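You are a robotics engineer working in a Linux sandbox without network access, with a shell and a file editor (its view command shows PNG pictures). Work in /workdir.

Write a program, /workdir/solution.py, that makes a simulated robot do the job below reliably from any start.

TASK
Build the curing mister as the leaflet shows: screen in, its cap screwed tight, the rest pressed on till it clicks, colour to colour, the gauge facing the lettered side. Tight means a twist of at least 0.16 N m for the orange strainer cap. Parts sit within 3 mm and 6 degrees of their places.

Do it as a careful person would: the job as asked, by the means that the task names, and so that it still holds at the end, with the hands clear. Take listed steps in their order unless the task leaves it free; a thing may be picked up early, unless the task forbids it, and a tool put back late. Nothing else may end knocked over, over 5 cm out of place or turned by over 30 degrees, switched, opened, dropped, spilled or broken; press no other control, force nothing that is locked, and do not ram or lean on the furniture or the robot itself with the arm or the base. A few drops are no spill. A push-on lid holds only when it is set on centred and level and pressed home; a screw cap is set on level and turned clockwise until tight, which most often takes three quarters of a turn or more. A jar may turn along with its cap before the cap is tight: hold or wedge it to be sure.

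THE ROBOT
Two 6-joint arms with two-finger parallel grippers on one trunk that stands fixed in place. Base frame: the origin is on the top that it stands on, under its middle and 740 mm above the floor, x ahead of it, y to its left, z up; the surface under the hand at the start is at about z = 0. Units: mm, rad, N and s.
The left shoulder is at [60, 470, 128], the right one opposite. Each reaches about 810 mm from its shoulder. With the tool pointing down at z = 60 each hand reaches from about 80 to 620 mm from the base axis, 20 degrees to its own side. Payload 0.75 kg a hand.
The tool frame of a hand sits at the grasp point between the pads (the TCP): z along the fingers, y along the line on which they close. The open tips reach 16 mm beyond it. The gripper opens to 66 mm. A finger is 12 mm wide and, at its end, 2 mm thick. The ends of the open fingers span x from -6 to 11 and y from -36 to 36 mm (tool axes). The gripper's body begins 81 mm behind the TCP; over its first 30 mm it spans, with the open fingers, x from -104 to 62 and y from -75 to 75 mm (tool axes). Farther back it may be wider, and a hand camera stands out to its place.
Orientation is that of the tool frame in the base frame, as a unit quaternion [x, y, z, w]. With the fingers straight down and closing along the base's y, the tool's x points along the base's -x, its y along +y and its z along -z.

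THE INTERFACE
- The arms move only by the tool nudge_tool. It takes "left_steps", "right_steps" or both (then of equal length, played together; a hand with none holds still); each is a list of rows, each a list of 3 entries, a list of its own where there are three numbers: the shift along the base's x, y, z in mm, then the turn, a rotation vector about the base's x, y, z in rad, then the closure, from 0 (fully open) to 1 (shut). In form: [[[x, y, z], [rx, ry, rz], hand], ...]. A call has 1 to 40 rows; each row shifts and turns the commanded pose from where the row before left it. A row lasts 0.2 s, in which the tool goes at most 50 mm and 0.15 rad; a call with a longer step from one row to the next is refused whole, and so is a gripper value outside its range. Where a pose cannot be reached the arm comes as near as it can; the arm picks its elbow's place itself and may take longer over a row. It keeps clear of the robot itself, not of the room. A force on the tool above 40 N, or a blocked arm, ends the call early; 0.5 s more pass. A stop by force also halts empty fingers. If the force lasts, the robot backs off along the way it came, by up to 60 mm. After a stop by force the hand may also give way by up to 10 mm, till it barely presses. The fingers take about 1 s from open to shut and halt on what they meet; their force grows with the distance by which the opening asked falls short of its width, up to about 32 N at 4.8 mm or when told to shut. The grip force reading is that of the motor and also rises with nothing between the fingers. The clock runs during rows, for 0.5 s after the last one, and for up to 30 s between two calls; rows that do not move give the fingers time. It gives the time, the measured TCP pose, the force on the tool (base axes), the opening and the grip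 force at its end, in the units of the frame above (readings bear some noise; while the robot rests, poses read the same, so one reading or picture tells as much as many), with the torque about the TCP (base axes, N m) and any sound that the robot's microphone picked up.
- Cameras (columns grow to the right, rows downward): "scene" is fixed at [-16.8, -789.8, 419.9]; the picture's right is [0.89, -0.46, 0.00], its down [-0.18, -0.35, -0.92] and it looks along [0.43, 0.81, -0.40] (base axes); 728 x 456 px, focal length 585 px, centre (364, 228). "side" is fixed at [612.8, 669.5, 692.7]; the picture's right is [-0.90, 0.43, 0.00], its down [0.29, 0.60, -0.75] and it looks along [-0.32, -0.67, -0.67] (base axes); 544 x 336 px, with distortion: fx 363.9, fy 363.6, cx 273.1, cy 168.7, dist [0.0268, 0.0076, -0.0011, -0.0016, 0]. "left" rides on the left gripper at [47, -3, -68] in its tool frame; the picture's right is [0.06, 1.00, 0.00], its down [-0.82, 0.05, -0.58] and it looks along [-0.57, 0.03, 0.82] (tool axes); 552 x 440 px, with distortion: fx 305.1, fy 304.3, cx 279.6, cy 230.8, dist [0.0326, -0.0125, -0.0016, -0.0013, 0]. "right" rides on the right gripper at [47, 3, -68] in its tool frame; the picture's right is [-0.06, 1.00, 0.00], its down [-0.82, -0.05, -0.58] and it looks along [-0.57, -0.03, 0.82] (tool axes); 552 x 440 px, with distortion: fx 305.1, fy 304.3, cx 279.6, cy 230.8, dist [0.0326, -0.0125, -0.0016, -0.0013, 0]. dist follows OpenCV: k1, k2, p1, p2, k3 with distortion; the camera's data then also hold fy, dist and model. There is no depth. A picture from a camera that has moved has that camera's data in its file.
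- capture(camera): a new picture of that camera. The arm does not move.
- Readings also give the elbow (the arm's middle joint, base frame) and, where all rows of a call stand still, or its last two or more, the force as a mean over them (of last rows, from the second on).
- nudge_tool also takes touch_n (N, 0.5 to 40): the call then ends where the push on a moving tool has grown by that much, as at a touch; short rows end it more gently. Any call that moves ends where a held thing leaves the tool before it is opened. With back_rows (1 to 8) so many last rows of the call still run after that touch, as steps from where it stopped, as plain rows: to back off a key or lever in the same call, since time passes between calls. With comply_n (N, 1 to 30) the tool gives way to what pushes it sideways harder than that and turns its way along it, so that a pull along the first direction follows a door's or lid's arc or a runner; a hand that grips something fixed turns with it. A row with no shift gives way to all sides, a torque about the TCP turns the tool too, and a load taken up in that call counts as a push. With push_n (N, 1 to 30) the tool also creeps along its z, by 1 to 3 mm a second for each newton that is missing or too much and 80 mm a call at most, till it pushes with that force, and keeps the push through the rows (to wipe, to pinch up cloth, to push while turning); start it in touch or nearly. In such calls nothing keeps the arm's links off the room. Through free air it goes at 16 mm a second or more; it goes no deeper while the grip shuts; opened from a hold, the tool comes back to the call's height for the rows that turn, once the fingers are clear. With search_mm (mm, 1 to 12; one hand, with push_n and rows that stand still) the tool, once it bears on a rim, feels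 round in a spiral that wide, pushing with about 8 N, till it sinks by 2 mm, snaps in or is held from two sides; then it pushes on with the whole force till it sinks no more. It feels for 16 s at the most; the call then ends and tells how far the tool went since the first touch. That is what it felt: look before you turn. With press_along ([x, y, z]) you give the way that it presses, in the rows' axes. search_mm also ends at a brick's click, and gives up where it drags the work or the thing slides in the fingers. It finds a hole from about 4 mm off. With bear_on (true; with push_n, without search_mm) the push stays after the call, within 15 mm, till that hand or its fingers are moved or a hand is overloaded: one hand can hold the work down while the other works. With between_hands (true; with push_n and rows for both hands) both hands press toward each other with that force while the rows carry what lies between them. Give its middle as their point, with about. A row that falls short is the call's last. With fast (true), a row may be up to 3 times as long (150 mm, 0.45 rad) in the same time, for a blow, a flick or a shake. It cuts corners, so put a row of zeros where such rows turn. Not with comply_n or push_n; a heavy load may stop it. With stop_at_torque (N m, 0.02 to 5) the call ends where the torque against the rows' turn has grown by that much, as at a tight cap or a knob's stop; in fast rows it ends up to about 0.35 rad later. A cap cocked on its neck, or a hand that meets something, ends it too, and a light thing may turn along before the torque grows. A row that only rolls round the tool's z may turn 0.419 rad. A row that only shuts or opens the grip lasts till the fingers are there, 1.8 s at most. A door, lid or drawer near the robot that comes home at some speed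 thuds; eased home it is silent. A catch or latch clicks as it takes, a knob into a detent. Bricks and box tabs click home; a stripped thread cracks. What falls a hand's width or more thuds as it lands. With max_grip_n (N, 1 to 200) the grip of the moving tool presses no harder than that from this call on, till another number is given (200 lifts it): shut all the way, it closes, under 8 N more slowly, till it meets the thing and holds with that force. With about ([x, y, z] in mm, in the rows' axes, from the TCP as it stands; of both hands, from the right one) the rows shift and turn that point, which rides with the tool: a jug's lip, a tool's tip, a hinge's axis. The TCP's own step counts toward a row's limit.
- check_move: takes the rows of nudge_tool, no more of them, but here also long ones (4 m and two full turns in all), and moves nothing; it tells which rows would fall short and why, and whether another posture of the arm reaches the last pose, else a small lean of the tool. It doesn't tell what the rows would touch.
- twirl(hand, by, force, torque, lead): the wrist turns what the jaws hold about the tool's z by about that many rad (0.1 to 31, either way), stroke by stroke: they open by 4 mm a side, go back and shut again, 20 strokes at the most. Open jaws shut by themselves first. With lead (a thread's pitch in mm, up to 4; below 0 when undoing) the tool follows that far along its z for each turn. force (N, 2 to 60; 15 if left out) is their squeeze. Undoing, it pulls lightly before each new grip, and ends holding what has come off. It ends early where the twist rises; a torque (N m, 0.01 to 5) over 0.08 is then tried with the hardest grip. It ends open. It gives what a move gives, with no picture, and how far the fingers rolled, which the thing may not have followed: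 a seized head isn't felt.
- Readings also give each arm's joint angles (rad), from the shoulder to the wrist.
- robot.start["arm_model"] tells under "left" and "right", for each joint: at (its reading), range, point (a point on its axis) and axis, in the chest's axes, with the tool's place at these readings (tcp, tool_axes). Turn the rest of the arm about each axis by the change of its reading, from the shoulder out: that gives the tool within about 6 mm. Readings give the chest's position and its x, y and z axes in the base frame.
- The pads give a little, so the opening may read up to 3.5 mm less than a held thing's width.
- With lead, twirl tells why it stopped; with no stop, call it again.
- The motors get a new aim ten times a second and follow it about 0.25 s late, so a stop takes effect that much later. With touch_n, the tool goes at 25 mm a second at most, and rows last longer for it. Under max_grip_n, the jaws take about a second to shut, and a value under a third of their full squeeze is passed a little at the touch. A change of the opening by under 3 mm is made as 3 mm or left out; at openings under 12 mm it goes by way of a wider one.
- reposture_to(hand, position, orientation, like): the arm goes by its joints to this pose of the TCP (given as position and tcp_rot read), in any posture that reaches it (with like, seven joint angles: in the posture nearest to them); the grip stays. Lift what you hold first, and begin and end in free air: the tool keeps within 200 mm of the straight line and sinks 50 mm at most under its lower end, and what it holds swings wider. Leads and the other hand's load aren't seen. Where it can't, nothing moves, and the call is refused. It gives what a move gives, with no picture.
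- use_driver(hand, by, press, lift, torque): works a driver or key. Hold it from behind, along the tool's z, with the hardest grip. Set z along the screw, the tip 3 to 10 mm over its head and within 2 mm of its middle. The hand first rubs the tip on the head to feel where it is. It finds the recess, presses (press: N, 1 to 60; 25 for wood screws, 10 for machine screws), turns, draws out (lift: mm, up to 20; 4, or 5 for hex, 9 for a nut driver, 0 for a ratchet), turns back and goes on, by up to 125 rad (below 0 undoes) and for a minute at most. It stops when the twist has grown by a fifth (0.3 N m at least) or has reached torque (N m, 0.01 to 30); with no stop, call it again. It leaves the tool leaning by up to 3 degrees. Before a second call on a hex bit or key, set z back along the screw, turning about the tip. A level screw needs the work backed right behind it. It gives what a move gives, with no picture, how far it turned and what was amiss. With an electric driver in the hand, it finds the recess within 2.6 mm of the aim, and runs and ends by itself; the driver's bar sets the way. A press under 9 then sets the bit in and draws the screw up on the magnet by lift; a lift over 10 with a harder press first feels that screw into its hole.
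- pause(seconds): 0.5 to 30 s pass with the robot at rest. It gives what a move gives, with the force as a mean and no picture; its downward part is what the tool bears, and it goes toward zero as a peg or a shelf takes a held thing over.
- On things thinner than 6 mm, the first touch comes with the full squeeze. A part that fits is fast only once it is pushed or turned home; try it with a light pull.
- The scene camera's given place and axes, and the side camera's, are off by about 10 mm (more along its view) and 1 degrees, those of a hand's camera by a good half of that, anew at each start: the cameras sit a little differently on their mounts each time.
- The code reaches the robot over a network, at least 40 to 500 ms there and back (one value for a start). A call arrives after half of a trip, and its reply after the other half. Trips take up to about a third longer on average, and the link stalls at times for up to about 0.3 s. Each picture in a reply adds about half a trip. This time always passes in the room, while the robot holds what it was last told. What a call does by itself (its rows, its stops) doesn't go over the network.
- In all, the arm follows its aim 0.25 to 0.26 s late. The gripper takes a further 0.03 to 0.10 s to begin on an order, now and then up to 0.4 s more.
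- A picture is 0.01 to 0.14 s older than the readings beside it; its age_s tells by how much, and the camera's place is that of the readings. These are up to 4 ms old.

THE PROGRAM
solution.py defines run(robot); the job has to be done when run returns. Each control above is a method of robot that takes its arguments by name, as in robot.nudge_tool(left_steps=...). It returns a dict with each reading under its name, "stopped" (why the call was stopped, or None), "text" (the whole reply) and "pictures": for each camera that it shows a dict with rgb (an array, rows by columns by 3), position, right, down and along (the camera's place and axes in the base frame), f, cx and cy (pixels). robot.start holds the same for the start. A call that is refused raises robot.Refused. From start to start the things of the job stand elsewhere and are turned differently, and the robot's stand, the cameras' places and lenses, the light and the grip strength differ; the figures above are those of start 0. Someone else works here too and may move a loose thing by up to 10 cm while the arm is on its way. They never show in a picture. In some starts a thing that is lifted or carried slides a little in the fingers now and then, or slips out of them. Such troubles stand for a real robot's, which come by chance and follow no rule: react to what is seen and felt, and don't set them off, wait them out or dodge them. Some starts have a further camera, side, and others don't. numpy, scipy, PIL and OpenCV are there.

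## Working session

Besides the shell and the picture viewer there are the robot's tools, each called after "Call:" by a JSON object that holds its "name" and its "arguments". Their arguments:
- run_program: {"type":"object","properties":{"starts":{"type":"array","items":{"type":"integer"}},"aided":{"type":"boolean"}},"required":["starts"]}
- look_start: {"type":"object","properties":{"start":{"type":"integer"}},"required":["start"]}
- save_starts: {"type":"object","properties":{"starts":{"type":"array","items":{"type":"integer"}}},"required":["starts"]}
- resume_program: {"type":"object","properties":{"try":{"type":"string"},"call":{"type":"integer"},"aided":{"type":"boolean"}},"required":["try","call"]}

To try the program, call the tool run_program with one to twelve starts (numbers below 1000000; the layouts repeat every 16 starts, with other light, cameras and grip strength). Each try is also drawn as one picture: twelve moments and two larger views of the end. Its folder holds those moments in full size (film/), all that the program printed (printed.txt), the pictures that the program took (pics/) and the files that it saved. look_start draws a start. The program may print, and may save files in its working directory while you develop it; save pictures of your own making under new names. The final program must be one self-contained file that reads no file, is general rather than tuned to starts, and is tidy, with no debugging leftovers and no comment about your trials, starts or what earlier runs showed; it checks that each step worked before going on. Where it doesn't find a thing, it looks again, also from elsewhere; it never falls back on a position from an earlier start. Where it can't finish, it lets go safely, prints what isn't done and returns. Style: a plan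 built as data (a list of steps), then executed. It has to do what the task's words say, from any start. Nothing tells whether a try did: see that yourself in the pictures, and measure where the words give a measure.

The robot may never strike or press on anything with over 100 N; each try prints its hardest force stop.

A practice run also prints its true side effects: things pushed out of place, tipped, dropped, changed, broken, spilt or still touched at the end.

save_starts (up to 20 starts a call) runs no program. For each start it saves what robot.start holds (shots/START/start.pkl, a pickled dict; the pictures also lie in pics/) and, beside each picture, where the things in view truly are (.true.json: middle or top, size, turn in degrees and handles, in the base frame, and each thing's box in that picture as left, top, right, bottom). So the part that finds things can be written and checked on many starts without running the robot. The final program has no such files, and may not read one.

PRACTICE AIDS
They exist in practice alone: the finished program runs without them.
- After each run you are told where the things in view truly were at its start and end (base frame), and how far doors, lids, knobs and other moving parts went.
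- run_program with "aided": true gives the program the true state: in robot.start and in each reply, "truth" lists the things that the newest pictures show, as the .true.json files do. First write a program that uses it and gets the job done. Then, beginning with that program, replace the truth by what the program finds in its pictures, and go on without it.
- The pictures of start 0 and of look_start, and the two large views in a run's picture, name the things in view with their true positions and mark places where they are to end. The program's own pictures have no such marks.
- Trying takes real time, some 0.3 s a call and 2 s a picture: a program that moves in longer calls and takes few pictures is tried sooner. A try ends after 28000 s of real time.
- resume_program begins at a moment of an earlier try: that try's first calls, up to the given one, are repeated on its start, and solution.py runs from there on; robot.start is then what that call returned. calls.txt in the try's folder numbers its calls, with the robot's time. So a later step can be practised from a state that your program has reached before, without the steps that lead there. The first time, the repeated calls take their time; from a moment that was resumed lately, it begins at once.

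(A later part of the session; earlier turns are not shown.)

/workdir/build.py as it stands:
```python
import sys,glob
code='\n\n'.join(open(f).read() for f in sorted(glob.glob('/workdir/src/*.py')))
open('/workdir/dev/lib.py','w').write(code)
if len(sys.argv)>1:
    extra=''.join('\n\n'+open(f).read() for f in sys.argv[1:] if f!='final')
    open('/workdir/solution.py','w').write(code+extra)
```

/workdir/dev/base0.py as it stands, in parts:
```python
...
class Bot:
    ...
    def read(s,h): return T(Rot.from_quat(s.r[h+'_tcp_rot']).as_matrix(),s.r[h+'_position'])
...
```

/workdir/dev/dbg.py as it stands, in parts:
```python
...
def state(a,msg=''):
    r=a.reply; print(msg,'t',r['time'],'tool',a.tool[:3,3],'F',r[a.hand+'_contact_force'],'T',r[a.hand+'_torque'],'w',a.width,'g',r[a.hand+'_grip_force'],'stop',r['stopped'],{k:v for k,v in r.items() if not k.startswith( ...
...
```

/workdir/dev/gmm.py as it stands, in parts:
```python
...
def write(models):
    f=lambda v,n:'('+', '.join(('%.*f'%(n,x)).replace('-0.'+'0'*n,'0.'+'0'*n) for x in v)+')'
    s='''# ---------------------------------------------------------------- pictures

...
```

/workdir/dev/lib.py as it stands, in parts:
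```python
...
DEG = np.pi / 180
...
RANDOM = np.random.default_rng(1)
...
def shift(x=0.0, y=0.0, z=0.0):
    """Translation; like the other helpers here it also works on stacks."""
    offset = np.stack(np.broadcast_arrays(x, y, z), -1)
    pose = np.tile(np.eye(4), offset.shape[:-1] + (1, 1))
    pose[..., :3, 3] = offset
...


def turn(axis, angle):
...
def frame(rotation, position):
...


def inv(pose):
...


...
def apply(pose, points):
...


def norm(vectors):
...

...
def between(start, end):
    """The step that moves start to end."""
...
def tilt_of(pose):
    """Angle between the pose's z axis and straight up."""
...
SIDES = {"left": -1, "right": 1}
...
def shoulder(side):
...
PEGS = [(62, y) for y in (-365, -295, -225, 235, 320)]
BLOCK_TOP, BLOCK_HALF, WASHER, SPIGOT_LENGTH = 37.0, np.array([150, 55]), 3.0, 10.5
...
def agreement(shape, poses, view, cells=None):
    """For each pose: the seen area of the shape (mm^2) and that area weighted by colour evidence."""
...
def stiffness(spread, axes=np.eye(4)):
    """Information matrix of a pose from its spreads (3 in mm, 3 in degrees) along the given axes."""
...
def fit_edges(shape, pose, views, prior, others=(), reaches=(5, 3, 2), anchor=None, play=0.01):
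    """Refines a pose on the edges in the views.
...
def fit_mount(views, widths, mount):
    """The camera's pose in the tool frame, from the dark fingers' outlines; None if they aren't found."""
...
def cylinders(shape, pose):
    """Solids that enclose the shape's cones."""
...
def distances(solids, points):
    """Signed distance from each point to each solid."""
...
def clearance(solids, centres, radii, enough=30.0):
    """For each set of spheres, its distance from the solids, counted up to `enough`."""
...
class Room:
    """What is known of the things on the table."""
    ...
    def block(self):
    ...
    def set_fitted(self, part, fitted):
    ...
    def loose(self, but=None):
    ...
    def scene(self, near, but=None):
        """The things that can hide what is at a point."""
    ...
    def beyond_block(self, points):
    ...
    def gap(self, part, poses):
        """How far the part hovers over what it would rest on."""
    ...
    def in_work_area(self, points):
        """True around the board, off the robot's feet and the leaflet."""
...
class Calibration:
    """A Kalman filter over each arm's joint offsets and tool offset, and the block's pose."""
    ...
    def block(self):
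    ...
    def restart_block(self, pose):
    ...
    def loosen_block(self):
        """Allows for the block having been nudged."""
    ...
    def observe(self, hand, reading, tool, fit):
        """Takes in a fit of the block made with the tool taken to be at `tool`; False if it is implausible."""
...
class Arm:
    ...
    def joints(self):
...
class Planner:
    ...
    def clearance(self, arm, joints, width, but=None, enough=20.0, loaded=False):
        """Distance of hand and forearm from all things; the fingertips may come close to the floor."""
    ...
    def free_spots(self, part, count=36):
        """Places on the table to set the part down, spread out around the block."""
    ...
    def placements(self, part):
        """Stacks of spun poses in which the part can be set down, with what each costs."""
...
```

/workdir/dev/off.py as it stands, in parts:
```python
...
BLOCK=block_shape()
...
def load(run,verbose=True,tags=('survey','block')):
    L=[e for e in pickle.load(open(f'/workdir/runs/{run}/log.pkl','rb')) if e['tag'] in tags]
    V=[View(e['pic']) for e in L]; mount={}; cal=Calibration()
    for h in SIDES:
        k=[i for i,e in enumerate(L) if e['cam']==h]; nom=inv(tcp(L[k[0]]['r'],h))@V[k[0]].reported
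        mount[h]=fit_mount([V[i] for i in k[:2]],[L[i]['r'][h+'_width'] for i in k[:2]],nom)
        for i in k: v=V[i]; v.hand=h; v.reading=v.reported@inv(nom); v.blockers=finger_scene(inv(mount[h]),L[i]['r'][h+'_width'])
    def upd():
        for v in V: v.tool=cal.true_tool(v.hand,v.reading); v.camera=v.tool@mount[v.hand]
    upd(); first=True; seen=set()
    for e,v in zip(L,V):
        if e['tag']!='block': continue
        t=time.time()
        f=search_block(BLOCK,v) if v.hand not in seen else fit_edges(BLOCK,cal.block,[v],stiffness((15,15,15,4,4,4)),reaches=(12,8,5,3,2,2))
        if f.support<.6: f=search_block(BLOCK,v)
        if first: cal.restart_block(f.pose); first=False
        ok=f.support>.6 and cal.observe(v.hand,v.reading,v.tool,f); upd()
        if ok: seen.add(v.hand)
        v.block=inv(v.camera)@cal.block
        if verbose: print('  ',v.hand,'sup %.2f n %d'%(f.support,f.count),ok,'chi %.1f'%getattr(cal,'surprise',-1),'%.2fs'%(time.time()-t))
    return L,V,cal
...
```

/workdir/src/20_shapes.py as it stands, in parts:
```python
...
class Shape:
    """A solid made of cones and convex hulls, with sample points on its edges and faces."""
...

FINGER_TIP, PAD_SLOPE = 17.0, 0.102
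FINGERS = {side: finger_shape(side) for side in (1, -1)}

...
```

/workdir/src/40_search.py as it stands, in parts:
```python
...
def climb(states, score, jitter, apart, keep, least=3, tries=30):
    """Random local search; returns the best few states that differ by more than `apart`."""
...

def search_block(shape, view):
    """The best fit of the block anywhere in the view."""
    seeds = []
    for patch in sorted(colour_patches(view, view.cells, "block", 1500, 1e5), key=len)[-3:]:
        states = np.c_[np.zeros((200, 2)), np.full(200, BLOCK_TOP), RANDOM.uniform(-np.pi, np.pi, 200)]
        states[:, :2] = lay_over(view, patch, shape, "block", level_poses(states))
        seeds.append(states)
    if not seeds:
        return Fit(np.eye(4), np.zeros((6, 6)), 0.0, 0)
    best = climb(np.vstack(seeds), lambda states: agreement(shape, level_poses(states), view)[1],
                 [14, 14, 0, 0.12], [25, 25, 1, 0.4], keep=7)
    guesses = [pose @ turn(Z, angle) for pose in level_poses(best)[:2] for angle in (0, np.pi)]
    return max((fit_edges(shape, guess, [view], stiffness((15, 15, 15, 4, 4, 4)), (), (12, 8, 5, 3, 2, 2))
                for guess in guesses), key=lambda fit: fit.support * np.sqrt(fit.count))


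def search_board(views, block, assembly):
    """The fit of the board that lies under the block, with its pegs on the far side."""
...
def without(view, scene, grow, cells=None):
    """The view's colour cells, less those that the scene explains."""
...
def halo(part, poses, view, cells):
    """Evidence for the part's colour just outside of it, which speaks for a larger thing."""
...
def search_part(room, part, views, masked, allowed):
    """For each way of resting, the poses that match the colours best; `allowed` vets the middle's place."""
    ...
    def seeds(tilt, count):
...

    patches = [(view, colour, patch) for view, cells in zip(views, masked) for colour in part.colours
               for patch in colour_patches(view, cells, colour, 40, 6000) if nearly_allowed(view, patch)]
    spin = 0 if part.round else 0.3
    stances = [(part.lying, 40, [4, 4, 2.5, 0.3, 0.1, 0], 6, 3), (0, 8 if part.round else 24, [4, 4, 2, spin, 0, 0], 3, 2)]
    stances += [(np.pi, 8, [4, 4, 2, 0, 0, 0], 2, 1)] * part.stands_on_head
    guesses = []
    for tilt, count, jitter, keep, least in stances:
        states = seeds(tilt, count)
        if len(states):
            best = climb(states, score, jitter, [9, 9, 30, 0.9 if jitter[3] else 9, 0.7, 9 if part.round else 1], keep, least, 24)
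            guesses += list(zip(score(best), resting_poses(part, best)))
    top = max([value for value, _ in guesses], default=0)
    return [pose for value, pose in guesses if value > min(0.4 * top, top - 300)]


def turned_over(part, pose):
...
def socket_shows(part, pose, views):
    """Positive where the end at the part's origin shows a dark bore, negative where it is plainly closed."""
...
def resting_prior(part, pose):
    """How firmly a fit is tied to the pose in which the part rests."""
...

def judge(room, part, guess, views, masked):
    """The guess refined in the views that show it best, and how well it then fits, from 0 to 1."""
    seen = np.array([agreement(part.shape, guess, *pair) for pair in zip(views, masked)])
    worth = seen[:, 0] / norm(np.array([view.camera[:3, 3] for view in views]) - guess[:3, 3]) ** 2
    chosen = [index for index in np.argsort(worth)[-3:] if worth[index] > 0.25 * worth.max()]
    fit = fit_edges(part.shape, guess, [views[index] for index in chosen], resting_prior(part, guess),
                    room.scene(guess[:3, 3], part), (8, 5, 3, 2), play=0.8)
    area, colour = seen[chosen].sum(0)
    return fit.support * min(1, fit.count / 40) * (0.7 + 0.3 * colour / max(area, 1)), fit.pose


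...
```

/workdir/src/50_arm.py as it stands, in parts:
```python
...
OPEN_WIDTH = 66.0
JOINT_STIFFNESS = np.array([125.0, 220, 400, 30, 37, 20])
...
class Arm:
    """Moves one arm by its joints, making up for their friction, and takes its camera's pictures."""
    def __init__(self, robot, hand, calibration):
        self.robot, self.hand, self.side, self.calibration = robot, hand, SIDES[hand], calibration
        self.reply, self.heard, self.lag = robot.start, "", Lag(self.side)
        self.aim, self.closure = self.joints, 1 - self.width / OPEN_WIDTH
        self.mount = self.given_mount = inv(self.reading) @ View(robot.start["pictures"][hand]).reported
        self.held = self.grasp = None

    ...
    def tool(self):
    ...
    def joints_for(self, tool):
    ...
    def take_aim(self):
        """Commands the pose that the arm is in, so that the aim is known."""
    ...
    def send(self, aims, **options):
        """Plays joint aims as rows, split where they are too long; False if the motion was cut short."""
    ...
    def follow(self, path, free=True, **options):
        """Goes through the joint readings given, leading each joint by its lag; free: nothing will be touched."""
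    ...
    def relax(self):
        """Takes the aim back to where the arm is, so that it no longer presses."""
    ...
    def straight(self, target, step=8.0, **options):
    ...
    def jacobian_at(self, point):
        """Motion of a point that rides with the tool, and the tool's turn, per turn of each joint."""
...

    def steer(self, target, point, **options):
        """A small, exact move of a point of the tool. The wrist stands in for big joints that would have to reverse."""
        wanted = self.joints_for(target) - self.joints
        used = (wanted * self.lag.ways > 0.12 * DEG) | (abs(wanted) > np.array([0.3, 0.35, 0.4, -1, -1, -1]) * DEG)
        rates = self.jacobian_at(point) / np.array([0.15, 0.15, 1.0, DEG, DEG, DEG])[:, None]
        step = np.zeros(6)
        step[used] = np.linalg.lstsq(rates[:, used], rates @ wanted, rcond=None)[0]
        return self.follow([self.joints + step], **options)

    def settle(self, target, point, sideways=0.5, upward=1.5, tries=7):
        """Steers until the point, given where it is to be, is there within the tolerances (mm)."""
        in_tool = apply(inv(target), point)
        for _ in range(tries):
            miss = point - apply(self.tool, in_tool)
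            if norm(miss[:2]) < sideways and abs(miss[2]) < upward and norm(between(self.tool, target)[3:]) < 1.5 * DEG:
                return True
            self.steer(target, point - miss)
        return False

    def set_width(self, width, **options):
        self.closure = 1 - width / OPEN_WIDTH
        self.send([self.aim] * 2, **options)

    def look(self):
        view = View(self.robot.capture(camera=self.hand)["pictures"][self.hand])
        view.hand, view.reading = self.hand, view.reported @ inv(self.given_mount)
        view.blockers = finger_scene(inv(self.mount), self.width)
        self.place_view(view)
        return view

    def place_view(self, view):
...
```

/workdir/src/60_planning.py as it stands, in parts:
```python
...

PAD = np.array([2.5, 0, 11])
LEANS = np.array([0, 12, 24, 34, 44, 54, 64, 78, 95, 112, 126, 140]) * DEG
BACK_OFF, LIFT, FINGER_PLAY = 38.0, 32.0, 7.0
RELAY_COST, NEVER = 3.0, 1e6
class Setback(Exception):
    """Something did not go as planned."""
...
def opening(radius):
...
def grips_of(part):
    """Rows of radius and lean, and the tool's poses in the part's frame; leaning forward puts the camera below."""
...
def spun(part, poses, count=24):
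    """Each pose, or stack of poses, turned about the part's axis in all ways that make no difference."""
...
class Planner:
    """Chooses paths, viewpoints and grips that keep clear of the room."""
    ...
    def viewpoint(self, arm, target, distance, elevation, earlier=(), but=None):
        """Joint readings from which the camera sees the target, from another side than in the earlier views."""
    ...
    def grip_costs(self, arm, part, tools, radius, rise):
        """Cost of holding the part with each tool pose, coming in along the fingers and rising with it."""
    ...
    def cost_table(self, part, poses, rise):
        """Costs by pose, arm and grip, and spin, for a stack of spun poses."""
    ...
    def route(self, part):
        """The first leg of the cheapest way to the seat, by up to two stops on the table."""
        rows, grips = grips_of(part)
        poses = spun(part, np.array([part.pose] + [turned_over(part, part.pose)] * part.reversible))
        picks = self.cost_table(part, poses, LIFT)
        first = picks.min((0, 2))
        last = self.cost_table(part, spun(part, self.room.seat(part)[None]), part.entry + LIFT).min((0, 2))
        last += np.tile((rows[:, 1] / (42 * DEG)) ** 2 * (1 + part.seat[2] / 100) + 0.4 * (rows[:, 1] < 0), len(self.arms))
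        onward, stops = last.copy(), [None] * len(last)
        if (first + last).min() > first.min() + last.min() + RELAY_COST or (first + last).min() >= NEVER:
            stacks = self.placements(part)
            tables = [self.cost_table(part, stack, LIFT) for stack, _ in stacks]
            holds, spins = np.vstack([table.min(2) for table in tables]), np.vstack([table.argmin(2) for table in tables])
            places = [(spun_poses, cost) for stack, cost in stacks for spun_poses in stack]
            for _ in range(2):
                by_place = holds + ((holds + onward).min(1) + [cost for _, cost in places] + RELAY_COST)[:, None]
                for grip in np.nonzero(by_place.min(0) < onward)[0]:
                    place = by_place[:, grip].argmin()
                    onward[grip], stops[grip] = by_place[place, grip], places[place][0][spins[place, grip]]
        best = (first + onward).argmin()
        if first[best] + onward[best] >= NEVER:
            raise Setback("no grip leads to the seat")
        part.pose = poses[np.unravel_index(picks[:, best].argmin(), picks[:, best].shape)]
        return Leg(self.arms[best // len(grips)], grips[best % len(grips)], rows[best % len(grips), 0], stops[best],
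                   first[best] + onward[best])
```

```bash
cd /workdir
python3 - <<'E'
def sub(f,a,b):
    s=open(f).read(); assert a in s,(f,a); open(f,'w').write(s.replace(a,b))
f='src/40_search.py'
s=open(f).read()
i=s.index('def judge(')
s=s[:i]+'''def judge(room, part, guess, views, masked, reaches=(8, 5, 3, 2)):
    """How well the guess fits, from 0 to 1, once it is refined in the views that show it best; and its new pose."""
    seen = np.array([agreement(part.shape, guess, *pair) for pair in zip(views, masked)])
    worth = seen[:, 0] / norm(np.array([view.camera[:3, 3] for view in views]) - guess[:3, 3]) ** 2
    chosen = [index for index in np.argsort(worth)[-3:] if worth[index] > 0.25 * worth.max()]
    fit = fit_edges(part.shape, guess, [views[index] for index in chosen], resting_prior(part, guess),
                    room.scene(guess[:3, 3], part), reaches, play=0.8 if len(chosen) > 1 else 0.01)
    area, colour = sum((np.array(agreement(part.shape, fit.pose, views[index], masked[index])) for index in chosen), np.zeros(2))
    return fit.support * min(1, fit.count / 40) * (0.7 + 0.3 * colour / max(area, 1)), fit.pose


def locate(room, parts, views, allowed, on_block=False):
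    """The merit and pose of those parts that are found in the views, at places that allowed(part, points) admits."""
    def match(part):
        guesses = search_part(room, part, views, masked, lambda points: allowed(part, points))
        return max([judge(room, part, guess, views, masked) for guess in guesses], key=lambda result: result[0], default=(0, None))

    known = [(Shape(room.assembly.cones) if on_block else room.assembly, room.block)]
    known += [(part.shape, part.pose) for part in room.loose() if part not in parts]
    masked = [without(view, known, 4) for view in views]
    matches, found = {part: match(part) for part in parts}, {}
    while matches:
        part = max(matches, key=lambda part: matches[part][0] + 0.002 * part.length)
        merit, pose = matches.pop(part)
        if merit > 0.4:
            if part.bore:
                pose = max((pose, turned_over(part, pose)), key=lambda way: socket_shows(part, way, views) + 0.01 * way[2, 2])
            found[part] = merit, pose
            masked = [without(view, [(part.shape, pose)], 4, cells) for view, cells in zip(views, masked)]
            for other, (_, place) in matches.items():
                if place is not None and distances(np.array(cylinders(part.shape, pose)), other.middle(place)[None]).min() < 12:
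                    matches[other] = match(other)
    return found


def find_in_hand(part, grasp, view, others):
    """The fit of a held part, looked for around the pose in the tool frame that it should have."""
    def slid(states):
        x, _, z, pitch = states.T
        return view.tool @ shift(x + PAD[0], 0, z + PAD[2]) @ turn(Y, pitch) @ shift(*-PAD) @ grasp

    prior = stiffness((4, 0.6, 4, 1.5, 8, 1.5 if part.round else 3), view.tool)
    fits = [fit_edges(part.shape, view.tool @ grasp, [view], prior, others, (14, 9, 5, 3, 2, 2))]
    if fits[0].support < 0.75:
        states = RANDOM.normal(size=(300, 4)) * [5, 0, 5, 0.3]
        best = climb(states, lambda states: agreement(part.shape, slid(states), view)[1] - halo(part, slid(states), view, None),
                     [2, 0, 2, 0.1], [4, 1, 4, 0.15], keep=4)
        fits += [fit_edges(part.shape, guess, [view], prior, others, (9, 5, 3, 2, 2)) for guess in slid(best)]
    return max(fits, key=lambda fit: fit.support * min(1, fit.count / 40) + 0.05 * (fit is fits[0]))
'''
s=s.replace('''        states = seeds(tilt, count)
        if len(states):''','''        states = seeds(tilt, count)
        if tilt == 0 and len(states) and part.round:
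            on_pegs = np.c_[apply(room.board, np.c_[PEGS, [part.length / 2] * len(PEGS)]), np.zeros((len(PEGS), 3))]
            states = np.vstack([states, on_pegs])
        if len(states):''')
open(f,'w').write(s)
sub('src/60_planning.py','PAD = np.array([2.5, 0, 11])\n','')
sub('src/20_shapes.py','FINGER_TIP, PAD_SLOPE = 17.0, 0.102\n','FINGER_TIP, PAD_SLOPE, PAD = 17.0, 0.102, np.array([2.5, 0, 11])\n')
sub('src/50_arm.py','''    def set_width(self''','''    def wiggle_to(self, target, point, radius):
        """Goes slowly to a pose close by, while the wrist leads a point of the tool round in small circles."""
        angles = np.linspace(0, 6 * np.pi, 19)[1:]
        circles = np.c_[np.cos(angles), np.sin(angles)] * radius * np.minimum(angles, angles[-1] - angles).clip(0, 2)[:, None] / 2
        path = np.linspace(self.joints, self.joints + self.fine_step(target, point), 19)[1:]
        path[:, 3:5] += circles @ np.linalg.pinv(self.jacobian_at(point)[:2, 3:5], 0.2).T
        return self.follow(list(path), free=False)

    def wind_up(self, point, force):
        """How far beyond their places the joints must aim for a point of the tool to press down with a force."""
        return -force * self.jacobian_at(point)[2] / 1000 / JOINT_STIFFNESS

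    def set_width(self''')
s=open('src/50_arm.py').read()
s=s.replace('''    def steer(self, target, point, **options):
        """A small, exact move of a point of the tool. The wrist stands in for big joints that would have to reverse."""''','''    def fine_step(self, target, point):
        """Joint steps for a small, exact move of a point of the tool; the wrist stands in for big joints that would stick."""''')
s=s.replace("        return self.follow([self.joints + step], **options)\n","        return step\n")
s=s.replace("            self.steer(target, point - miss)\n","            self.follow([self.joints + self.fine_step(target, point - miss)], free)\n")
s=s.replace("sideways=0.5, upward=1.5, tries=7):","sideways, upward, tries=6, free=True):")
open('src/50_arm.py','w').write(s)
f='src/60_planning.py'
open(f,'a').write('''
    def best_spin(self, arm, radius, pose, rise):
        """The pose turned about the held part's axis in the way that suits the arm best."""
        poses = spun(arm.held, pose, 48)
        costs = self.grip_costs(arm, arm.held, poses @ inv(arm.grasp), radius, rise)
        if costs.min() >= NEVER:
            raise Setback("the grip does not suit the place")
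        return poses[costs.argmin()]

    def stroke(self, part):
        """The arm and the tool poses, in the seat's frame, for the best clockwise stroke about the seat's axis."""
        (rows, grips), spins = grips_of(part), turn(Z, -np.arange(72) * 5 * DEG)
        costs = self.cost_table(part, (self.room.seat(part) @ spins)[None], 8.0)[0]
        best = 0, None, None
        for index, row in enumerate(np.tile(costs, 2)):
            ease = np.exp(-(rows[index % len(grips), 1] / (30 * DEG)) ** 2)
            for first in range(72):
                run = np.cumprod(row[first:first + 37] < 3.5).sum()
                value = ease * (1 / (1 + row[first:first + run])).sum()
                if run > 4 and value > best[0]:
                    best = value, self.arms[index // len(grips)], np.roll(spins, -first, 0)[:run] @ grips[index % len(grips)]
        if not best[0]:
            raise Setback("no room to turn it")
        return best[1:]
''')
E
cat > src/70_watching.py <<'E'
# ---------------------------------------------------------------- getting about and looking

class Watcher:
    """Moves the arms through the room, one at a time, and keeps the room's model up to date."""

    def __init__(self, robot):
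        self.calibration = Calibration()
        self.room = Room(self.calibration)
        self.arms = [Arm(robot, hand, self.calibration) for hand in SIDES]
        self.planner = Planner(self.room, self.arms)
        self.active, self.rejected, self.last_seen = None, [], {}

    @staticmethod
    def rest_joints(arm):
        return arm.joints_for(shift(270, -440 * arm.side, 290) @ turn(Y, np.pi))

    def park(self):
        if self.active:
            self.travel(self.active, self.rest_joints(self.active))
            self.active = None

    def use(self, arm):
        if arm is not self.active:
            self.park()
            self.active = arm

    def travel(self, arm, joints, width=None):
        """Goes to the joint readings by a clear way, after parking the other arm; the fingers may open on the way."""
        self.use(arm)
        if width is not None and width < arm.width:
            arm.set_width(width)
        path = self.planner.path(arm, joints, arm.width)
        if not arm.follow(path):
            arm.straight(shift(z=30) @ arm.tool)
            raise Setback("the arm was stopped on its way")
        if width is not None and width > arm.width + 3:
            arm.set_width(width)

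    def nearest_arm(self, point):
        return min(self.arms, key=lambda arm: norm(point - shoulder(arm.side)) - 60 * (arm is self.active))

    def look_at(self, arm, point, distance, elevation, earlier=(), but=None):
        self.use(arm)
        self.travel(arm, self.planner.viewpoint(arm, point, distance, elevation, earlier, but), None if arm.held else OPEN_WIDTH)
        return arm.look()

    def get_ready(self):
        """Parks the arms and finds out how the cameras sit on the hands."""
        for arm in self.arms:
            arm.take_aim()
            arm.follow([self.rest_joints(arm)])
        for arm in self.arms:
            for angle in np.array([0, 50, -50, 100]) * DEG:
                arm.follow([self.rest_joints(arm) + [0, 0, 0, 0, 0, angle]])
                views, widths = [], []
                for width in (28, OPEN_WIDTH):
                    arm.set_width(width)
                    views.append(arm.look())
                    widths.append(arm.width)
                mount = fit_mount(views, widths, arm.given_mount)
                if mount is not None:
                    arm.mount = mount
                    break
            else:
                raise Setback("the fingers do not show in the pictures")

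    def others_than_block(self, arm, view):
        held = [(arm.held.shape, view.tool @ arm.grasp)] if arm.held else []
        return held + [(part.shape, part.pose) for part in self.room.loose() if self.room.beyond_block(part.middle()) < 80]

    def take_in(self, arm, view, fit):
        """Calibrates on a fit of the block, if it is a good one."""
        good = fit.support > 0.5 and fit.count > 50 and self.calibration.observe(arm.hand, view.reading, view.tool, fit)
        arm.place_view(view)
        return good

    def block_in_place(self, arm, view, extra=()):
        fit = fit_edges(self.room.assembly, self.room.block, [view], stiffness((8, 8, 8, 3, 3, 3)),
                        self.others_than_block(arm, view) + list(extra), (12, 8, 5, 3, 2, 2))
        return self.take_in(arm, view, fit)

    def find_block(self, arm, count, anew=True):
        """Looks at the block from several sides. anew: it may be anywhere; else only this arm's calibration is in doubt."""
        room, views, good = self.room, [], 0
        middle = room.block[:3, 3] if room.block[2, 3] else np.array([380, 40, BLOCK_TOP])
        for attempt in range(count + 5):
            target = room.block[:3, 3] if good else middle + RANDOM.normal(size=3) * [20, 40, 0] * min(attempt, 3)
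            views.append(self.look_at(arm, target, 230 if good else 330, 52 if good else 62, views))
            if good and self.block_in_place(arm, views[-1]):
                good += 1
            else:
                fit = search_block(room.assembly, views[-1], self.others_than_block(arm, views[-1]))
                if fit.support > 0.55 and fit.count > 100:
                    if anew or attempt > count:
                        self.calibration.restart_block(fit.pose)
                        good = 0
                    good += self.take_in(arm, views[-1], fit)
            if good >= count:
                return views
        raise Setback("the block is not to be seen")

    def sweep(self, arm, places):
        return [self.look_at(arm, np.array([x, 40 - arm.side * y, 15.0]), 270, 62) for x, y in places]

    def note(self, found):
        for part, (_, pose) in found.items():
            part.pose, part.confirmed = pose, False

    def admits(self, part, points, centre=None, radius=np.inf):
        """Where a part may be: in the work area, near the centre, and not where a close look has ruled it out."""
        allowed = self.room.in_work_area(points) & (norm(points[:, :2] - (0 if centre is None else centre[:2])) < radius)
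        for other, place in self.rejected:
            allowed &= (other is not part) | (norm(points - place) > 15)
        return allowed

    def survey(self):
        """Calibrates both arms on the block, then finds the board and all loose parts."""
        room, views = self.room, []
        for arm in self.arms:
            views += self.find_block(arm, 4 if room.board is None else 2, anew=not views)[:2]
            views += self.sweep(arm, ((470, 210), (500, 400), (320, 430), (170, 330), (300, 260), (170, 130)))
        for view in views:
            self.arms[view.hand == "right"].place_view(view)
        if room.board is None:
            room.board = search_board(views, room.block, room.assembly).pose
        for on_block in (False, True):
            missing = [part for part in room.parts.values() if not (part.fitted or part.held) and (part.pose is None or not on_block)]
            for part in missing:
                part.pose = None
            self.note(locate(room, missing, views, self.admits, on_block))
        self.rejected = [(part, place) for part, place in self.rejected if part.pose is not None]

    def search_near(self, part, centre):
        """Looks for a part that has moved or fallen."""
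        arm, views = self.nearest_arm(centre), []
        for _ in range(2):
            views.append(self.look_at(arm, centre * [1, 1, 0] + [0, 0, 15], 270, 65, views))
        for on_block in (False, True):
            if part.pose is None:
                self.note(locate(self.room, [part], views, lambda part, points: self.admits(part, points, centre, 220), on_block))

    def inspect(self, part):
        """Makes sure from close by what the part is and how it rests."""
        room, centre, views = self.room, part.middle(), []
        arm = self.nearest_arm(centre)
        for elevation in (55, 42):
            views.append(self.look_at(arm, centre, 125 + 0.6 * part.length, elevation, views, part))
        rivals = [other for other in room.parts.values() if not (other.fitted or other.confirmed or other is part)
                  and (other.pose is None or set(other.colours) & set(part.colours) and norm(other.middle() - centre) > 70)]
        part.pose = None
        found = locate(room, [part] + rivals, views, lambda other, points: norm(points - centre) < (60 if other is part else 20),
                       room.beyond_block(centre) < 30)
        found = {other: match for other, match in found.items() if match[0] > (0.45 if other is part else 0.6)}
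        self.note(found)
        for other in found:
            other.confirmed = True
        if part not in found:
            self.rejected.append((part, centre))
            self.last_seen[part] = centre

    def find(self, part):
        """Sees to it that the part's pose is known for sure."""
        surveys = 0
        for _ in range(8):
            if part.pose is not None and part.confirmed:
                return
            if part.pose is not None:
                self.inspect(part)
            elif part in self.last_seen:
                self.search_near(part, self.last_seen.pop(part))
            elif surveys < 2:
                surveys += 1
                self.survey()
        if part.pose is None or not part.confirmed:
            raise Setback("it is not to be found")
E
cat > src/80_building.py <<'E'
# ---------------------------------------------------------------- handling the parts

GRIP_FORCE, GENTLE_GRIP_FORCE = 200, 12


class Builder(Watcher):
    """The steps of the job; each checks its result and raises a Setback where it is not right."""

    def pick(self, part, leg):
        arm, room = leg.arm, self.room
        self.travel(arm, arm.joints_for(part.pose @ leg.grip @ shift(z=-BACK_OFF)), opening(leg.radius))
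        view = arm.look()
        merit, pose = judge(room, part, part.pose, [view], [view.cells], (18, 12, 8, 5, 3, 2))
        part.confirmed = False
        if merit < 0.45:
            raise Setback("it is not where it was")
        part.pose, target = pose, pose @ leg.grip
        if self.planner.grip_costs(arm, part, target[None], leg.radius, LIFT)[0] >= NEVER:
            raise Setback("the grip is blocked")
        pads = apply(target, PAD)
        arm.straight(target @ shift(z=-18))
        arm.settle(target @ shift(z=-18), apply(target, PAD - [0, 0, 18]), 2.0, 3.0, tries=2)
        arm.straight(shift(z=1.0) @ target, 5.0)
        arm.settle(target, pads, 1.2, 1.3, tries=4, free=False)
        arm.set_width(0, max_grip_n=GENTLE_GRIP_FORCE if part.reversible else GRIP_FORCE)
        if not -4.5 < arm.width - 2 * leg.radius < 2:
            self.let_go(arm, leg.radius)
            raise Setback("the fingers did not close on it")
        arm.held, arm.radius, arm.grasp = part, leg.radius, inv(arm.tool) @ pose
        arm.grasp[1, 3] = inv(leg.grip)[1, 3]
        part.held, part.pose = True, None
        arm.straight(shift(z=LIFT) @ arm.tool, 6.0)
        self.look_in_hand(arm)

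    def look_in_hand(self, arm):
        """Measures how the part sits in the fingers, and returns the picture."""
        part, view = arm.held, arm.look()
        if arm.width < 2 * arm.radius - 6:
            self.forget_held(arm)
            raise Setback("it slipped out of the fingers")
        fit = find_in_hand(part, arm.grasp, view, [(self.room.assembly, self.room.block)])
        if fit.support > 0.4 and fit.count > 20:
            arm.grasp = inv(view.tool) @ fit.pose
        else:
            raise Setback("it does not sit in the fingers as it should")
        return view

    def forget_held(self, arm):
        """Notes that the part has left the hand, somewhere near it."""
        part, arm.held = arm.held, None
        part.held = part.confirmed = False
        self.last_seen[part] = part.middle(arm.tool @ arm.grasp)

    def let_go(self, arm, radius):
        arm.relax()
        arm.set_width(opening(radius), max_grip_n=GRIP_FORCE)
        if arm.held:
            self.forget_held(arm)
        arm.straight(shift(z=3) @ arm.tool @ shift(z=-BACK_OFF), 6.0)

    def set_down(self, arm, spot):
        """Puts the held part on the table, to take it again in another way."""
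        part = arm.held
        spot = self.planner.best_spin(arm, arm.radius, spot, LIFT)
        self.travel(arm, arm.joints_for(shift(z=LIFT) @ spot @ inv(arm.grasp)))
        self.look_in_hand(arm)
        target = spot @ inv(arm.grasp)
        arm.straight(shift(z=6) @ target)
        arm.settle(shift(z=4) @ target, spot[:3, 3] + [0, 0, 4], 4.0, 2.5, tries=2)
        for depth in (3, 6, 9):
            arm.straight(shift(z=-depth) @ target, 2.0, free=False)
            if arm.tool[2, 3] - target[2, 3] > 2.5 - depth and arm.tool[2, 3] - target[2, 3] < 1.5:
                break
        rest = arm.tool @ arm.grasp
        self.let_go(arm, arm.radius)
        view = arm.look()
        merit, part.pose = judge(self.room, part, frame(spot[:3, :3], [*rest[:2, 3], spot[2, 3]]), [view], [view.cells], (14, 9, 5, 3, 2))
        part.confirmed = merit > 0.55

    def sight(self, arm):
        """Measures the held part and the block in one picture."""
        self.calibration.loosen_block()
        if not self.block_in_place(arm, self.look_in_hand(arm)):
            raise Setback("the block is not where it was")

    def over_seat(self, arm):
        """The held part's origin in the frame of its seat."""
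        return (inv(self.room.seat(arm.held)) @ arm.tool @ arm.grasp)[:3, 3]

    def lower_onto(self, arm):
        """Brings the held part over its spigot or well and feels it a few millimetres in."""
        part, room = arm.held, self.room
        spin = inv(room.seat(part)) @ self.planner.best_spin(arm, arm.radius, room.seat(part), part.entry + LIFT)

        def aim(height):
            place = room.seat(part) @ shift(z=part.entry + height) @ spin
            return place @ inv(arm.grasp), place[:3, 3]

        self.travel(arm, arm.joints_for(aim(LIFT)[0]))
        self.sight(arm)
        if part.bore > 10:
            arm.settle(*aim(LIFT - 5), 2.0, 3.0)
        for attempt in range(5):
            arm.straight(aim(6)[0], 6.0)
            self.sight(arm)
            arm.settle(*aim(2.5), 0.6, 1.8, free=False)
            arm.wiggle_to(*aim(-6.5), 1.0 + 0.4 * attempt)
            if self.over_seat(arm)[2] > part.entry - 3.5:
                arm.wiggle_to(*aim(-9), 1.6 + 0.4 * attempt)
            if self.over_seat(arm)[2] < part.entry - 3.5:
                return
        raise Setback("it does not go in")

    def press_home(self, arm):
        """Presses straight down, harder and harder, till it clicks."""
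        mouth = (arm.tool @ arm.grasp)[:3, 3]
        seated = arm.joints_for(shift(z=-self.over_seat(arm)[2]) @ arm.tool)
        arm.heard = ""
        for force in (4, 10, 16, 22, 28, 34):
            went = arm.follow([seated + arm.wind_up(mouth, force)], free=False)
            if arm.heard or not went:
                break
        return bool(arm.heard)

    def sits_right(self, arm, part, view):
        """Whether the picture shows the part on its seat."""
        room = self.room
        self.calibration.loosen_block()
        if not self.block_in_place(arm, view, [(part.shape, room.seat(part))]):
            return False
        seat = room.seat(part)
        fit = fit_edges(part.shape, seat, [view], stiffness((1, 1, 4, 3, 3, 10)), [(room.assembly, room.block)], (9, 6, 4, 3, 2))
        miss = between(seat, fit.pose)
        return fit.support > 0.45 and norm(miss[:3]) < 2.5 and norm(miss[3:]) < 5 * DEG

    def bring_to_block(self, part):
        """Fetches the part, by way of the table where one grip does not do, and returns the arm that holds it."""
        for _ in range(4):
            self.find(part)
            leg = self.planner.route(part)
            self.pick(part, leg)
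            if leg.spot is None:
                return leg.arm
            self.set_down(leg.arm, leg.spot)
        raise Setback("no grip leads to the seat")

    def press_on(self, part):
        arm = self.bring_to_block(part)
        self.lower_onto(arm)
        if not self.press_home(arm):
            raise Setback("it did not click")
        self.let_go(arm, arm.radius)
        self.sits_right(arm, part, arm.look())
        self.room.set_fitted(part, True)

    def drop_in(self, part):
        arm = self.bring_to_block(part)
        self.lower_onto(arm)
        arm.straight(shift(z=-1 - self.over_seat(arm)[2]) @ arm.tool, 2.0, free=False)
        self.let_go(arm, arm.radius)
        self.sits_right(arm, part, arm.look())
        self.room.set_fitted(part, True)
E
python3 - <<'E'
def sub(f,a,b):
    s=open(f).read(); assert a in s,(f,a); open(f,'w').write(s.replace(a,b))
sub('/workdir/src/40_search.py','def search_block(shape, view):','def search_block(shape, view, others):')
sub('/workdir/src/40_search.py','stiffness((15, 15, 15, 4, 4, 4)), (), (12','stiffness((15, 15, 15, 4, 4, 4)), others, (12')
sub('/workdir/src/50_arm.py','self.held = self.grasp = None','self.held = self.grasp = self.radius = None')
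sub('/workdir/src/50_arm.py','''        self.send([self.aim] * 2, **options)''','''        self.send([self.aim], **options)''')
sub('/workdir/src/50_arm.py','''        view.hand, view.reading = self.hand''','''        view.hand, view.reading = self.hand''')
sub('/workdir/dev/off.py','search_block(BLOCK,v)','search_block(BLOCK,v,())')
E
python3 build.py && cd dev && OMP_NUM_THREADS=1 python3 -c "import lib"
```

```text
(no output)
```

```bash
cd /workdir && ls runs/009_start13 runs/009_start13/pics | head -30; grep capture runs/009_start13/calls.txt | head -5; df -h /workdir | tail -1; du -sh runs; cat >> src/80_building.py <<'E'

    def screw_on(self, part):
        if not part.fitted:
            arm = self.bring_to_block(part)
            self.set_on(arm)
            self.let_go(arm, arm.radius)
            self.room.set_fitted(part, True)
        self.tighten(part)

    def put_aside(self, arm):
        """Puts the held part down wherever its grip allows."""
        part = arm.held
        poses = np.vstack([stack.reshape(-1, 4, 4) for stack, _ in self.planner.placements(part)])
        costs = self.planner.grip_costs(arm, part, poses @ inv(arm.grasp), arm.radius, LIFT)
        if costs.min() < NEVER:
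            self.set_down(arm, poses[costs.argmin()], measure=False)
        else:
            pose = arm.tool @ arm.grasp
            spot = min(self.planner.free_spots(part), key=lambda spot: norm(spot - shoulder(arm.side)))
            pose = shift(*(spot - part.middle(pose))) @ pose
            pose = shift(z=-self.room.gap(part, pose)) @ pose
            self.travel(arm, arm.joints_for(shift(z=LIFT) @ pose @ inv(arm.grasp)))
            arm.straight(shift(z=2) @ pose @ inv(arm.grasp), free=False)
            self.let_go(arm, arm.radius)

    def recover(self):
        """After a setback: gets clear, finds the block again if need be, and empties the hand."""
        arm = self.active
        if arm is None:
            return
        arm.relax()
        if arm.held:
            if self.planner.clearance(arm, arm.joints[None], arm.width, loaded=True)[0] < 12:
                arm.straight(shift(z=LIFT) @ arm.tool, 4.0, free=False)
            if arm.width < 2 * arm.radius - 6:
                self.forget_held(arm)
        if self.block_in_doubt:
            self.find_block(arm, 2)
            self.block_in_doubt = False
        if arm.held:
            self.put_aside(arm)
E
cat > src/90_plan.py <<'E'
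# ---------------------------------------------------------------- the plan

@dataclass
class Step:
    action: str
    part: str = None
    after: str = None


RISERS = ("green", "yellow", "red")
PLAN = [[Step("get_ready")],
        [Step("survey")],
        [Step("drop_in", "screen")],
        [Step("screw_on", "strainer cap", after="screen")],
        [Step("press_on", colour + " riser") for colour in RISERS],
        [Step("press_on", colour + " nozzle", after=colour + " riser") for colour in RISERS],
        [Step("press_on", "gauge")],
        [Step("press_on", colour + " knob") for colour in RISERS],
        [Step("press_on", "hose tail"), Step("press_on", "drain cap")]]


def attempt(builder, step):
    """Tries a step once; returns what went wrong, or None."""
    parts = builder.room.parts
    if step.after and not parts[step.after].fitted:
        return f"the {step.after} has to come first"
    try:
        getattr(builder, step.action)(*[parts[step.part]] if step.part else [])
    except Setback as setback:
        for _ in range(3):
            try:
                builder.recover()
                break
            except Setback:
                continue
        return str(setback)


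def run(robot):
    builder, undone = Builder(robot), []
    for stage in PLAN:
        for _ in range(4):
            troubles = [(step, attempt(builder, step)) for step in stage]
            stage = [step for step, trouble in troubles if trouble]
        undone += [(step, trouble) for step, trouble in troubles if trouble]
    builder.park()
    for step, trouble in undone:
        print(f"not done: {step.part or step.action}: {trouble}")
E
python3 - <<'E'
def sub(f,a,b):
    s=open(f).read(); assert a in s,(f,a); open(f,'w').write(s.replace(a,b))
f='/workdir/src/80_building.py'
sub(f,'def set_down(self, arm, spot):','def set_down(self, arm, spot, measure=True):')
sub(f,'''        self.look_in_hand(arm)
        target = spot @''','''        if measure:
            self.look_in_hand(arm)
        target = spot @''')
sub(f,'''            raise Setback("the block is not where it was")''','''            self.block_in_doubt = True
            raise Setback("the block is not where it was")''')
sub('/workdir/src/70_watching.py','self.active, self.rejected, self.last_seen = None, [], {}','self.active, self.rejected, self.last_seen, self.block_in_doubt = None, [], {}, False')
E
cat > dev/spy.py <<'E'
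import pickle,time,os,traceback,functools
np.set_printoptions(linewidth=220,suppress=True,precision=2)
NAMES={'strainer screen':'screen','orange strainer cap':'strainer cap','pressure gauge':'gauge','blue hose tail':'hose tail','black drain cap':'drain cap'}
def tname(n): return NAMES.get(n,n.replace(' tap',''))
class G: depth=0; spy=None; b=None; f=open('log.txt','w',buffering=1); rec=open('rec.pkl','wb'); npic=0
def log(*a): print('%4d %5.0f %4.0f'%(G.spy.n,G.spy.last['time'],time.process_time()),' '*G.depth,*a,file=G.f)
def D6(d): return np.r_[d[:3],d[3:]/DEG]
class Spy:
    def __init__(s,robot): s.r=robot; s.start=robot.start; s.Refused=robot.Refused; s.last=robot.start; s.truth={}; s.n=0; s.note(robot.start); G.spy=s
    def note(s,r):
        for t in r.get('truth') or []: s.truth[tname(t['name'])]=t
    def __getattr__(s,n):
        def f(**k):
            r=getattr(s.r,n)(**k); s.n+=1; s.note(r)
            if n=='capture': s.pic=r['pictures'][k['camera']]; s.fresh=[tname(t['name']) for t in r.get('truth') or []]
            else:
                s.last=r
                if r['stopped'] or r.get('heard'): log('!! stopped',r['stopped'],'heard',r.get('heard'))
            return r
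        return f
def wrap_(owner,name,after=None,before=None,indent=True):
    old=owner[name] if isinstance(owner,dict) else getattr(owner,name)
    @functools.wraps(old)
    def new(*a,**k):
        if before: log(name,before(*a,**k))
        G.depth+=indent
        try: r=old(*a,**k)
        except Setback as e:
            if not getattr(e,'told',0): e.told=1; log('SETBACK in',name,e)
            raise
        finally: G.depth-=indent
        if after:
            m=after(r,*a,**k)
            if m is not None: log(name+'>',m)
        return r
    if isinstance(owner,dict): owner[name]=new
    else: setattr(owner,name,new)
def terr(p,pose):
    t=G.spy.truth.get(p.name)
    if t is None or pose is None: return ''
    return 'err %s tilt %.0f/%.0f'%((p.middle(pose)-t['centre']).round(1),tilt_of(pose)/DEG,t['tilt'])
def lean_of(g): return round(np.arctan2(-g[2,0],-g[2,2])/DEG) if abs(g[1,1])>.5 else round(np.arctan2(norm(g[:2,2]),-g[2,2])/DEG*np.sign(-g[2,0]))
def status(a):
    r=a.reply; return 'F %s T %s w %.1f'%(r[a.hand+'_contact_force'],r[a.hand+'_torque'],a.width)
def on_look(v,a):
    G.npic+=1; v.n=G.npic; b=G.b; R=b.room
    pickle.dump(dict(n=G.npic,call=G.spy.n,hand=a.hand,pic={k:x for k,x in G.spy.pic.items() if k!='rgb'},camera=v.camera,tool=v.tool,reading=v.reading,mount=a.mount,width=a.width,held=a.held and a.held.name,grasp=a.grasp,block=R.block,board=R.board,
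      fitted=[p.name for p in R.parts.values() if p.fitted],poses={p.name:p.pose for p in R.loose()},truth={n:G.spy.truth[n] for n in G.spy.fresh},state=R.calibration.state.copy(),guess=R.calibration.block_guess),G.rec); G.rec.flush()
def instrument():
    B=Builder; g=globals()
    wrap_(Arm,'look',on_look,indent=False)
    for n in ('press_on','drop_in','screw_on','inspect','search_near'): wrap_(B,n,before=lambda s,p,*a:p.name,after=(lambda r,s,p,*a:'DONE '+p.name) if n in('press_on','drop_in','screw_on') else None)
    for n in ('get_ready','recover','put_aside','lower_onto','find_block'): wrap_(B,n,before=lambda *a,**k:'')
    wrap_(B,'survey',before=lambda s:'',after=lambda r,s:'board %s missing %s'%(s.room.board[:2,3],[p.name for p in s.room.parts.values() if p.pose is None and not p.fitted]))
    wrap_(g,'fit_mount',after=lambda r,v,w,m:None if r is not None else 'FAILED')
    wrap_(g,'locate',after=lambda r,room,parts,views,*a:'#%d '%views[-1].n+'; '.join('%s %.2f %s'%(p.name,m,terr(p,P)) for p,(m,P) in r.items()))
    wrap_(B,'take_in',after=lambda r,s,a,v,f:'#%d %s sup %.2f n %d chi %.0f moved %s'%(v.n,r,f.support,f.count,getattr(s.calibration,'surprise',0),D6(between(s.room.block,f.pose))[[0,1,2,5]].round(1)))
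    wrap_(Planner,'route',after=lambda l,s,p:'%s lean %d r %.0f cost %.1f spot %s'%(l.arm.hand,lean_of(l.grip),l.radius,l.cost,None if l.spot is None else (l.spot[:3,3].round(),l.spot[:3,2].round(1))))
    wrap_(B,'pick',before=lambda s,p,l:p.name)
    wrap_(B,'set_down',before=lambda s,a,sp,**k:sp[:3,3])
    wrap_(B,'let_go',before=lambda s,a,r:status(a))
    old=g['judge']
    def judge(room,part,guess,views,masked,reaches=(8,5,3,2)):
        m,P=old(room,part,guess,views,masked,reaches)
        if len(reaches)>4: log('judge #%d %.2f moved %s %s'%(views[0].n,m,D6(between(guess,P)).round(1),terr(part,P)))
        return m,P
    g['judge']=judge
    wrap_(g,'find_in_hand',after=lambda f,p,gr,v,o:'#%d sup %.2f n %d change %s y %.1f w %.1f %s'%(v.n,f.support,f.count,D6(between(gr,inv(v.tool)@f.pose)).round(1),(inv(v.tool)@f.pose)[1,3],G.b.active.width,terr(p,f.pose)))
    wrap_(Arm,'settle',after=lambda r,a,t,p,*x,**k:'%s %s'%(r,(apply(a.tool,apply(inv(t),p))-p).round(1)))
    wrap_(Arm,'wiggle_to',after=lambda r,a,*x:'over %s entry %.1f %s'%(G.b.over_seat(a).round(1),a.held.entry,status(a)))
    old_f=Arm.follow
    def follow(a,path,free=True,**k):
        r=old_f(a,path,free,**k)
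        if getattr(G,'pressing',0): log('push over',G.b.over_seat(a).round(1),'tilt',D6(between(G.t0,a.tool))[3:].round(1),status(a))
        return r
    Arm.follow=follow
    def bp(s,a): G.pressing=1; G.t0=a.tool; return 'lean %.0f q2 %.2f'%(180-tilt_of(a.tool)/DEG,a.joints[2])
    def ap(r,s,a): G.pressing=0; return r
    wrap_(B,'press_home',before=bp,after=ap)
    wrap_(B,'sits_right',after=lambda r,s,a,p,v:'%s %s'%(r,terr(p,s.room.seat(p))))
    init=B.__init__
    def ini(s,r): G.b=s; init(s,r)
    B.__init__=ini
real_run=run
def run(robot):
    spy=Spy(robot); instrument(); log(os.getcwd())
    if 'choose' in globals(): choose(spy)
    try: real_run(spy)
    except Exception: log(traceback.format_exc()); raise
    log('END')
def layout(spy):
    t=spy.truth['mister block']['centre']
    L=[(371,174),(356,97),(371,68),(323,78),(376,28),(375,56),(323,22),(342,100),(335,80),(401,55),(432,14),(324,3),(437,69),(360,7),(350,85),(324,-35)]
    return int(norm(np.array(L)-t[:2]).argmin())
def only(*words):
    PLAN[2:]=[st for st in ([s for s in stage if any(w in s.part for w in words)] for stage in PLAN[2:]) if st]
E
cat > dev/exp8.py <<'E'
def set_on(self,arm):
    part,room=arm.held,self.room
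    spin = inv(room.seat(part)) @ self.planner.best_spin(arm, arm.radius, room.seat(part), part.entry + LIFT)
    def aim(height):
        place = room.seat(part) @ shift(z=part.entry + height) @ spin
        return place @ inv(arm.grasp), place[:3, 3]
    self.travel(arm, arm.joints_for(aim(LIFT+5)[0])); self.sight(arm); arm.settle(*aim(LIFT-3),1.5,3)
    arm.straight(aim(6)[0],6.0); self.sight(arm); arm.settle(*aim(2.5), 0.6, 1.8, free=False)
    for d in (-5,-10,-15):
        arm.wiggle_to(*aim(d),1.0)
        if self.over_seat(arm)[2]>part.entry+d+3.5: break
    self.sight(arm); log('over',self.over_seat(arm))
def cap_height(self,arm,part):
    v=arm.look(); room=self.room; self.calibration.loosen_block(); self.block_in_place(arm,v,[(part.shape,part.pose)])
    f=max((fit_edges(part.shape,room.seat(part)@shift(z=z),[v],stiffness((1,1,6,3,3,10)),[(room.assembly,room.block)],(12,9,6,4,3,2)) for z in (0,6,12)),key=lambda f:f.support)
    part.pose=f.pose; log('cap #%d'%v.n,D6(between(room.seat(part),f.pose)),f.support,G.spy.truth['strainer cap'],G.spy.truth['mister block']['centre'],G.spy.truth['mister block']['yaw']); return f.pose[2,3]-room.seat(part)[2,3]
def tighten(self,part):
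    room=self.room; room.set_fitted(part,False); part.pose=room.seat(part)@shift(z=8); h=cap_height(self,self.active,part)
    arm,tools=self.planner.stroke(part); log('stroke',arm.hand,len(tools)*5,'lean',lean_of(tools[0])); total=0
    while total<620:
        T=room.seat(part)@shift(z=h)@tools
        self.travel(arm,arm.joints_for(T[0]@shift(z=-BACK_OFF)),60); h=cap_height(self,arm,part); T=room.seat(part)@shift(z=h)@tools
        arm.straight(T[0]); arm.settle(T[0],apply(T[0],PAD),1.0,1.5,4); arm.set_width(0,max_grip_n=10); log('closed',status(arm),arm.reply[arm.hand+'_grip_force'])
        off=shift(*(apply(arm.tool,PAD)-apply(T[0],PAD)))
        for i in range(1,len(T),6):
            path=[arm.joints_for(off@t) for t in T[i:i+6]]; path=[q+arm.wind_up(apply(T[0],PAD),3) for q in path]
            arm.follow(path,free=False); total+=5*len(path); r=arm.reply; Tq=np.array(r[arm.hand+'_torque'])
            log('turned',total,'miss',D6(between(off@T[i:i+6][-1],arm.tool)).round(1),'Tz %.2f Ttool %.2f'%(Tq[2],Tq@arm.tool[:3,2]),'rolllag %.2f'%((arm.aim-arm.joints)[5]/DEG),status(arm))
        self.let_go(arm,23); h=cap_height(self,arm,part)
    room.set_fitted(part,True)
Builder.set_on=set_on; Builder.tighten=tighten
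def choose(spy):
    only(*{13:('screen','strainer'),10:('red knob','green knob','drain'),3:('green riser','green nozzle')}[layout(spy)])
E
python3 build.py dev/spy.py dev/exp8.py && cd /tmp && python3 -c "import sys; sys.path.insert(0,'/workdir'); import solution; solution.run"
```

```text
runs/009_start13:
calls.txt
film
film.png
log.pkl
pics
printed.txt
solution.py

runs/009_start13/pics:
000_left.json
000_left.png
000_right.json
000_right.png
000_scene.json
000_scene.png
000_side.json
000_side.png
005_right.json
005_right.png
008_right.json
008_right.png
010_right.json
010_right.png
013_right.json
013_right.png
018_right.json
018_right.png
021_right.json
021_right.png
4 8.5 s capture
6 11.9 s capture
8 16.6 s capture
10 19.9 s capture
14 27.4 s capture
/dev/vda        252G  2.2G   80G   3% /
698M	runs
```

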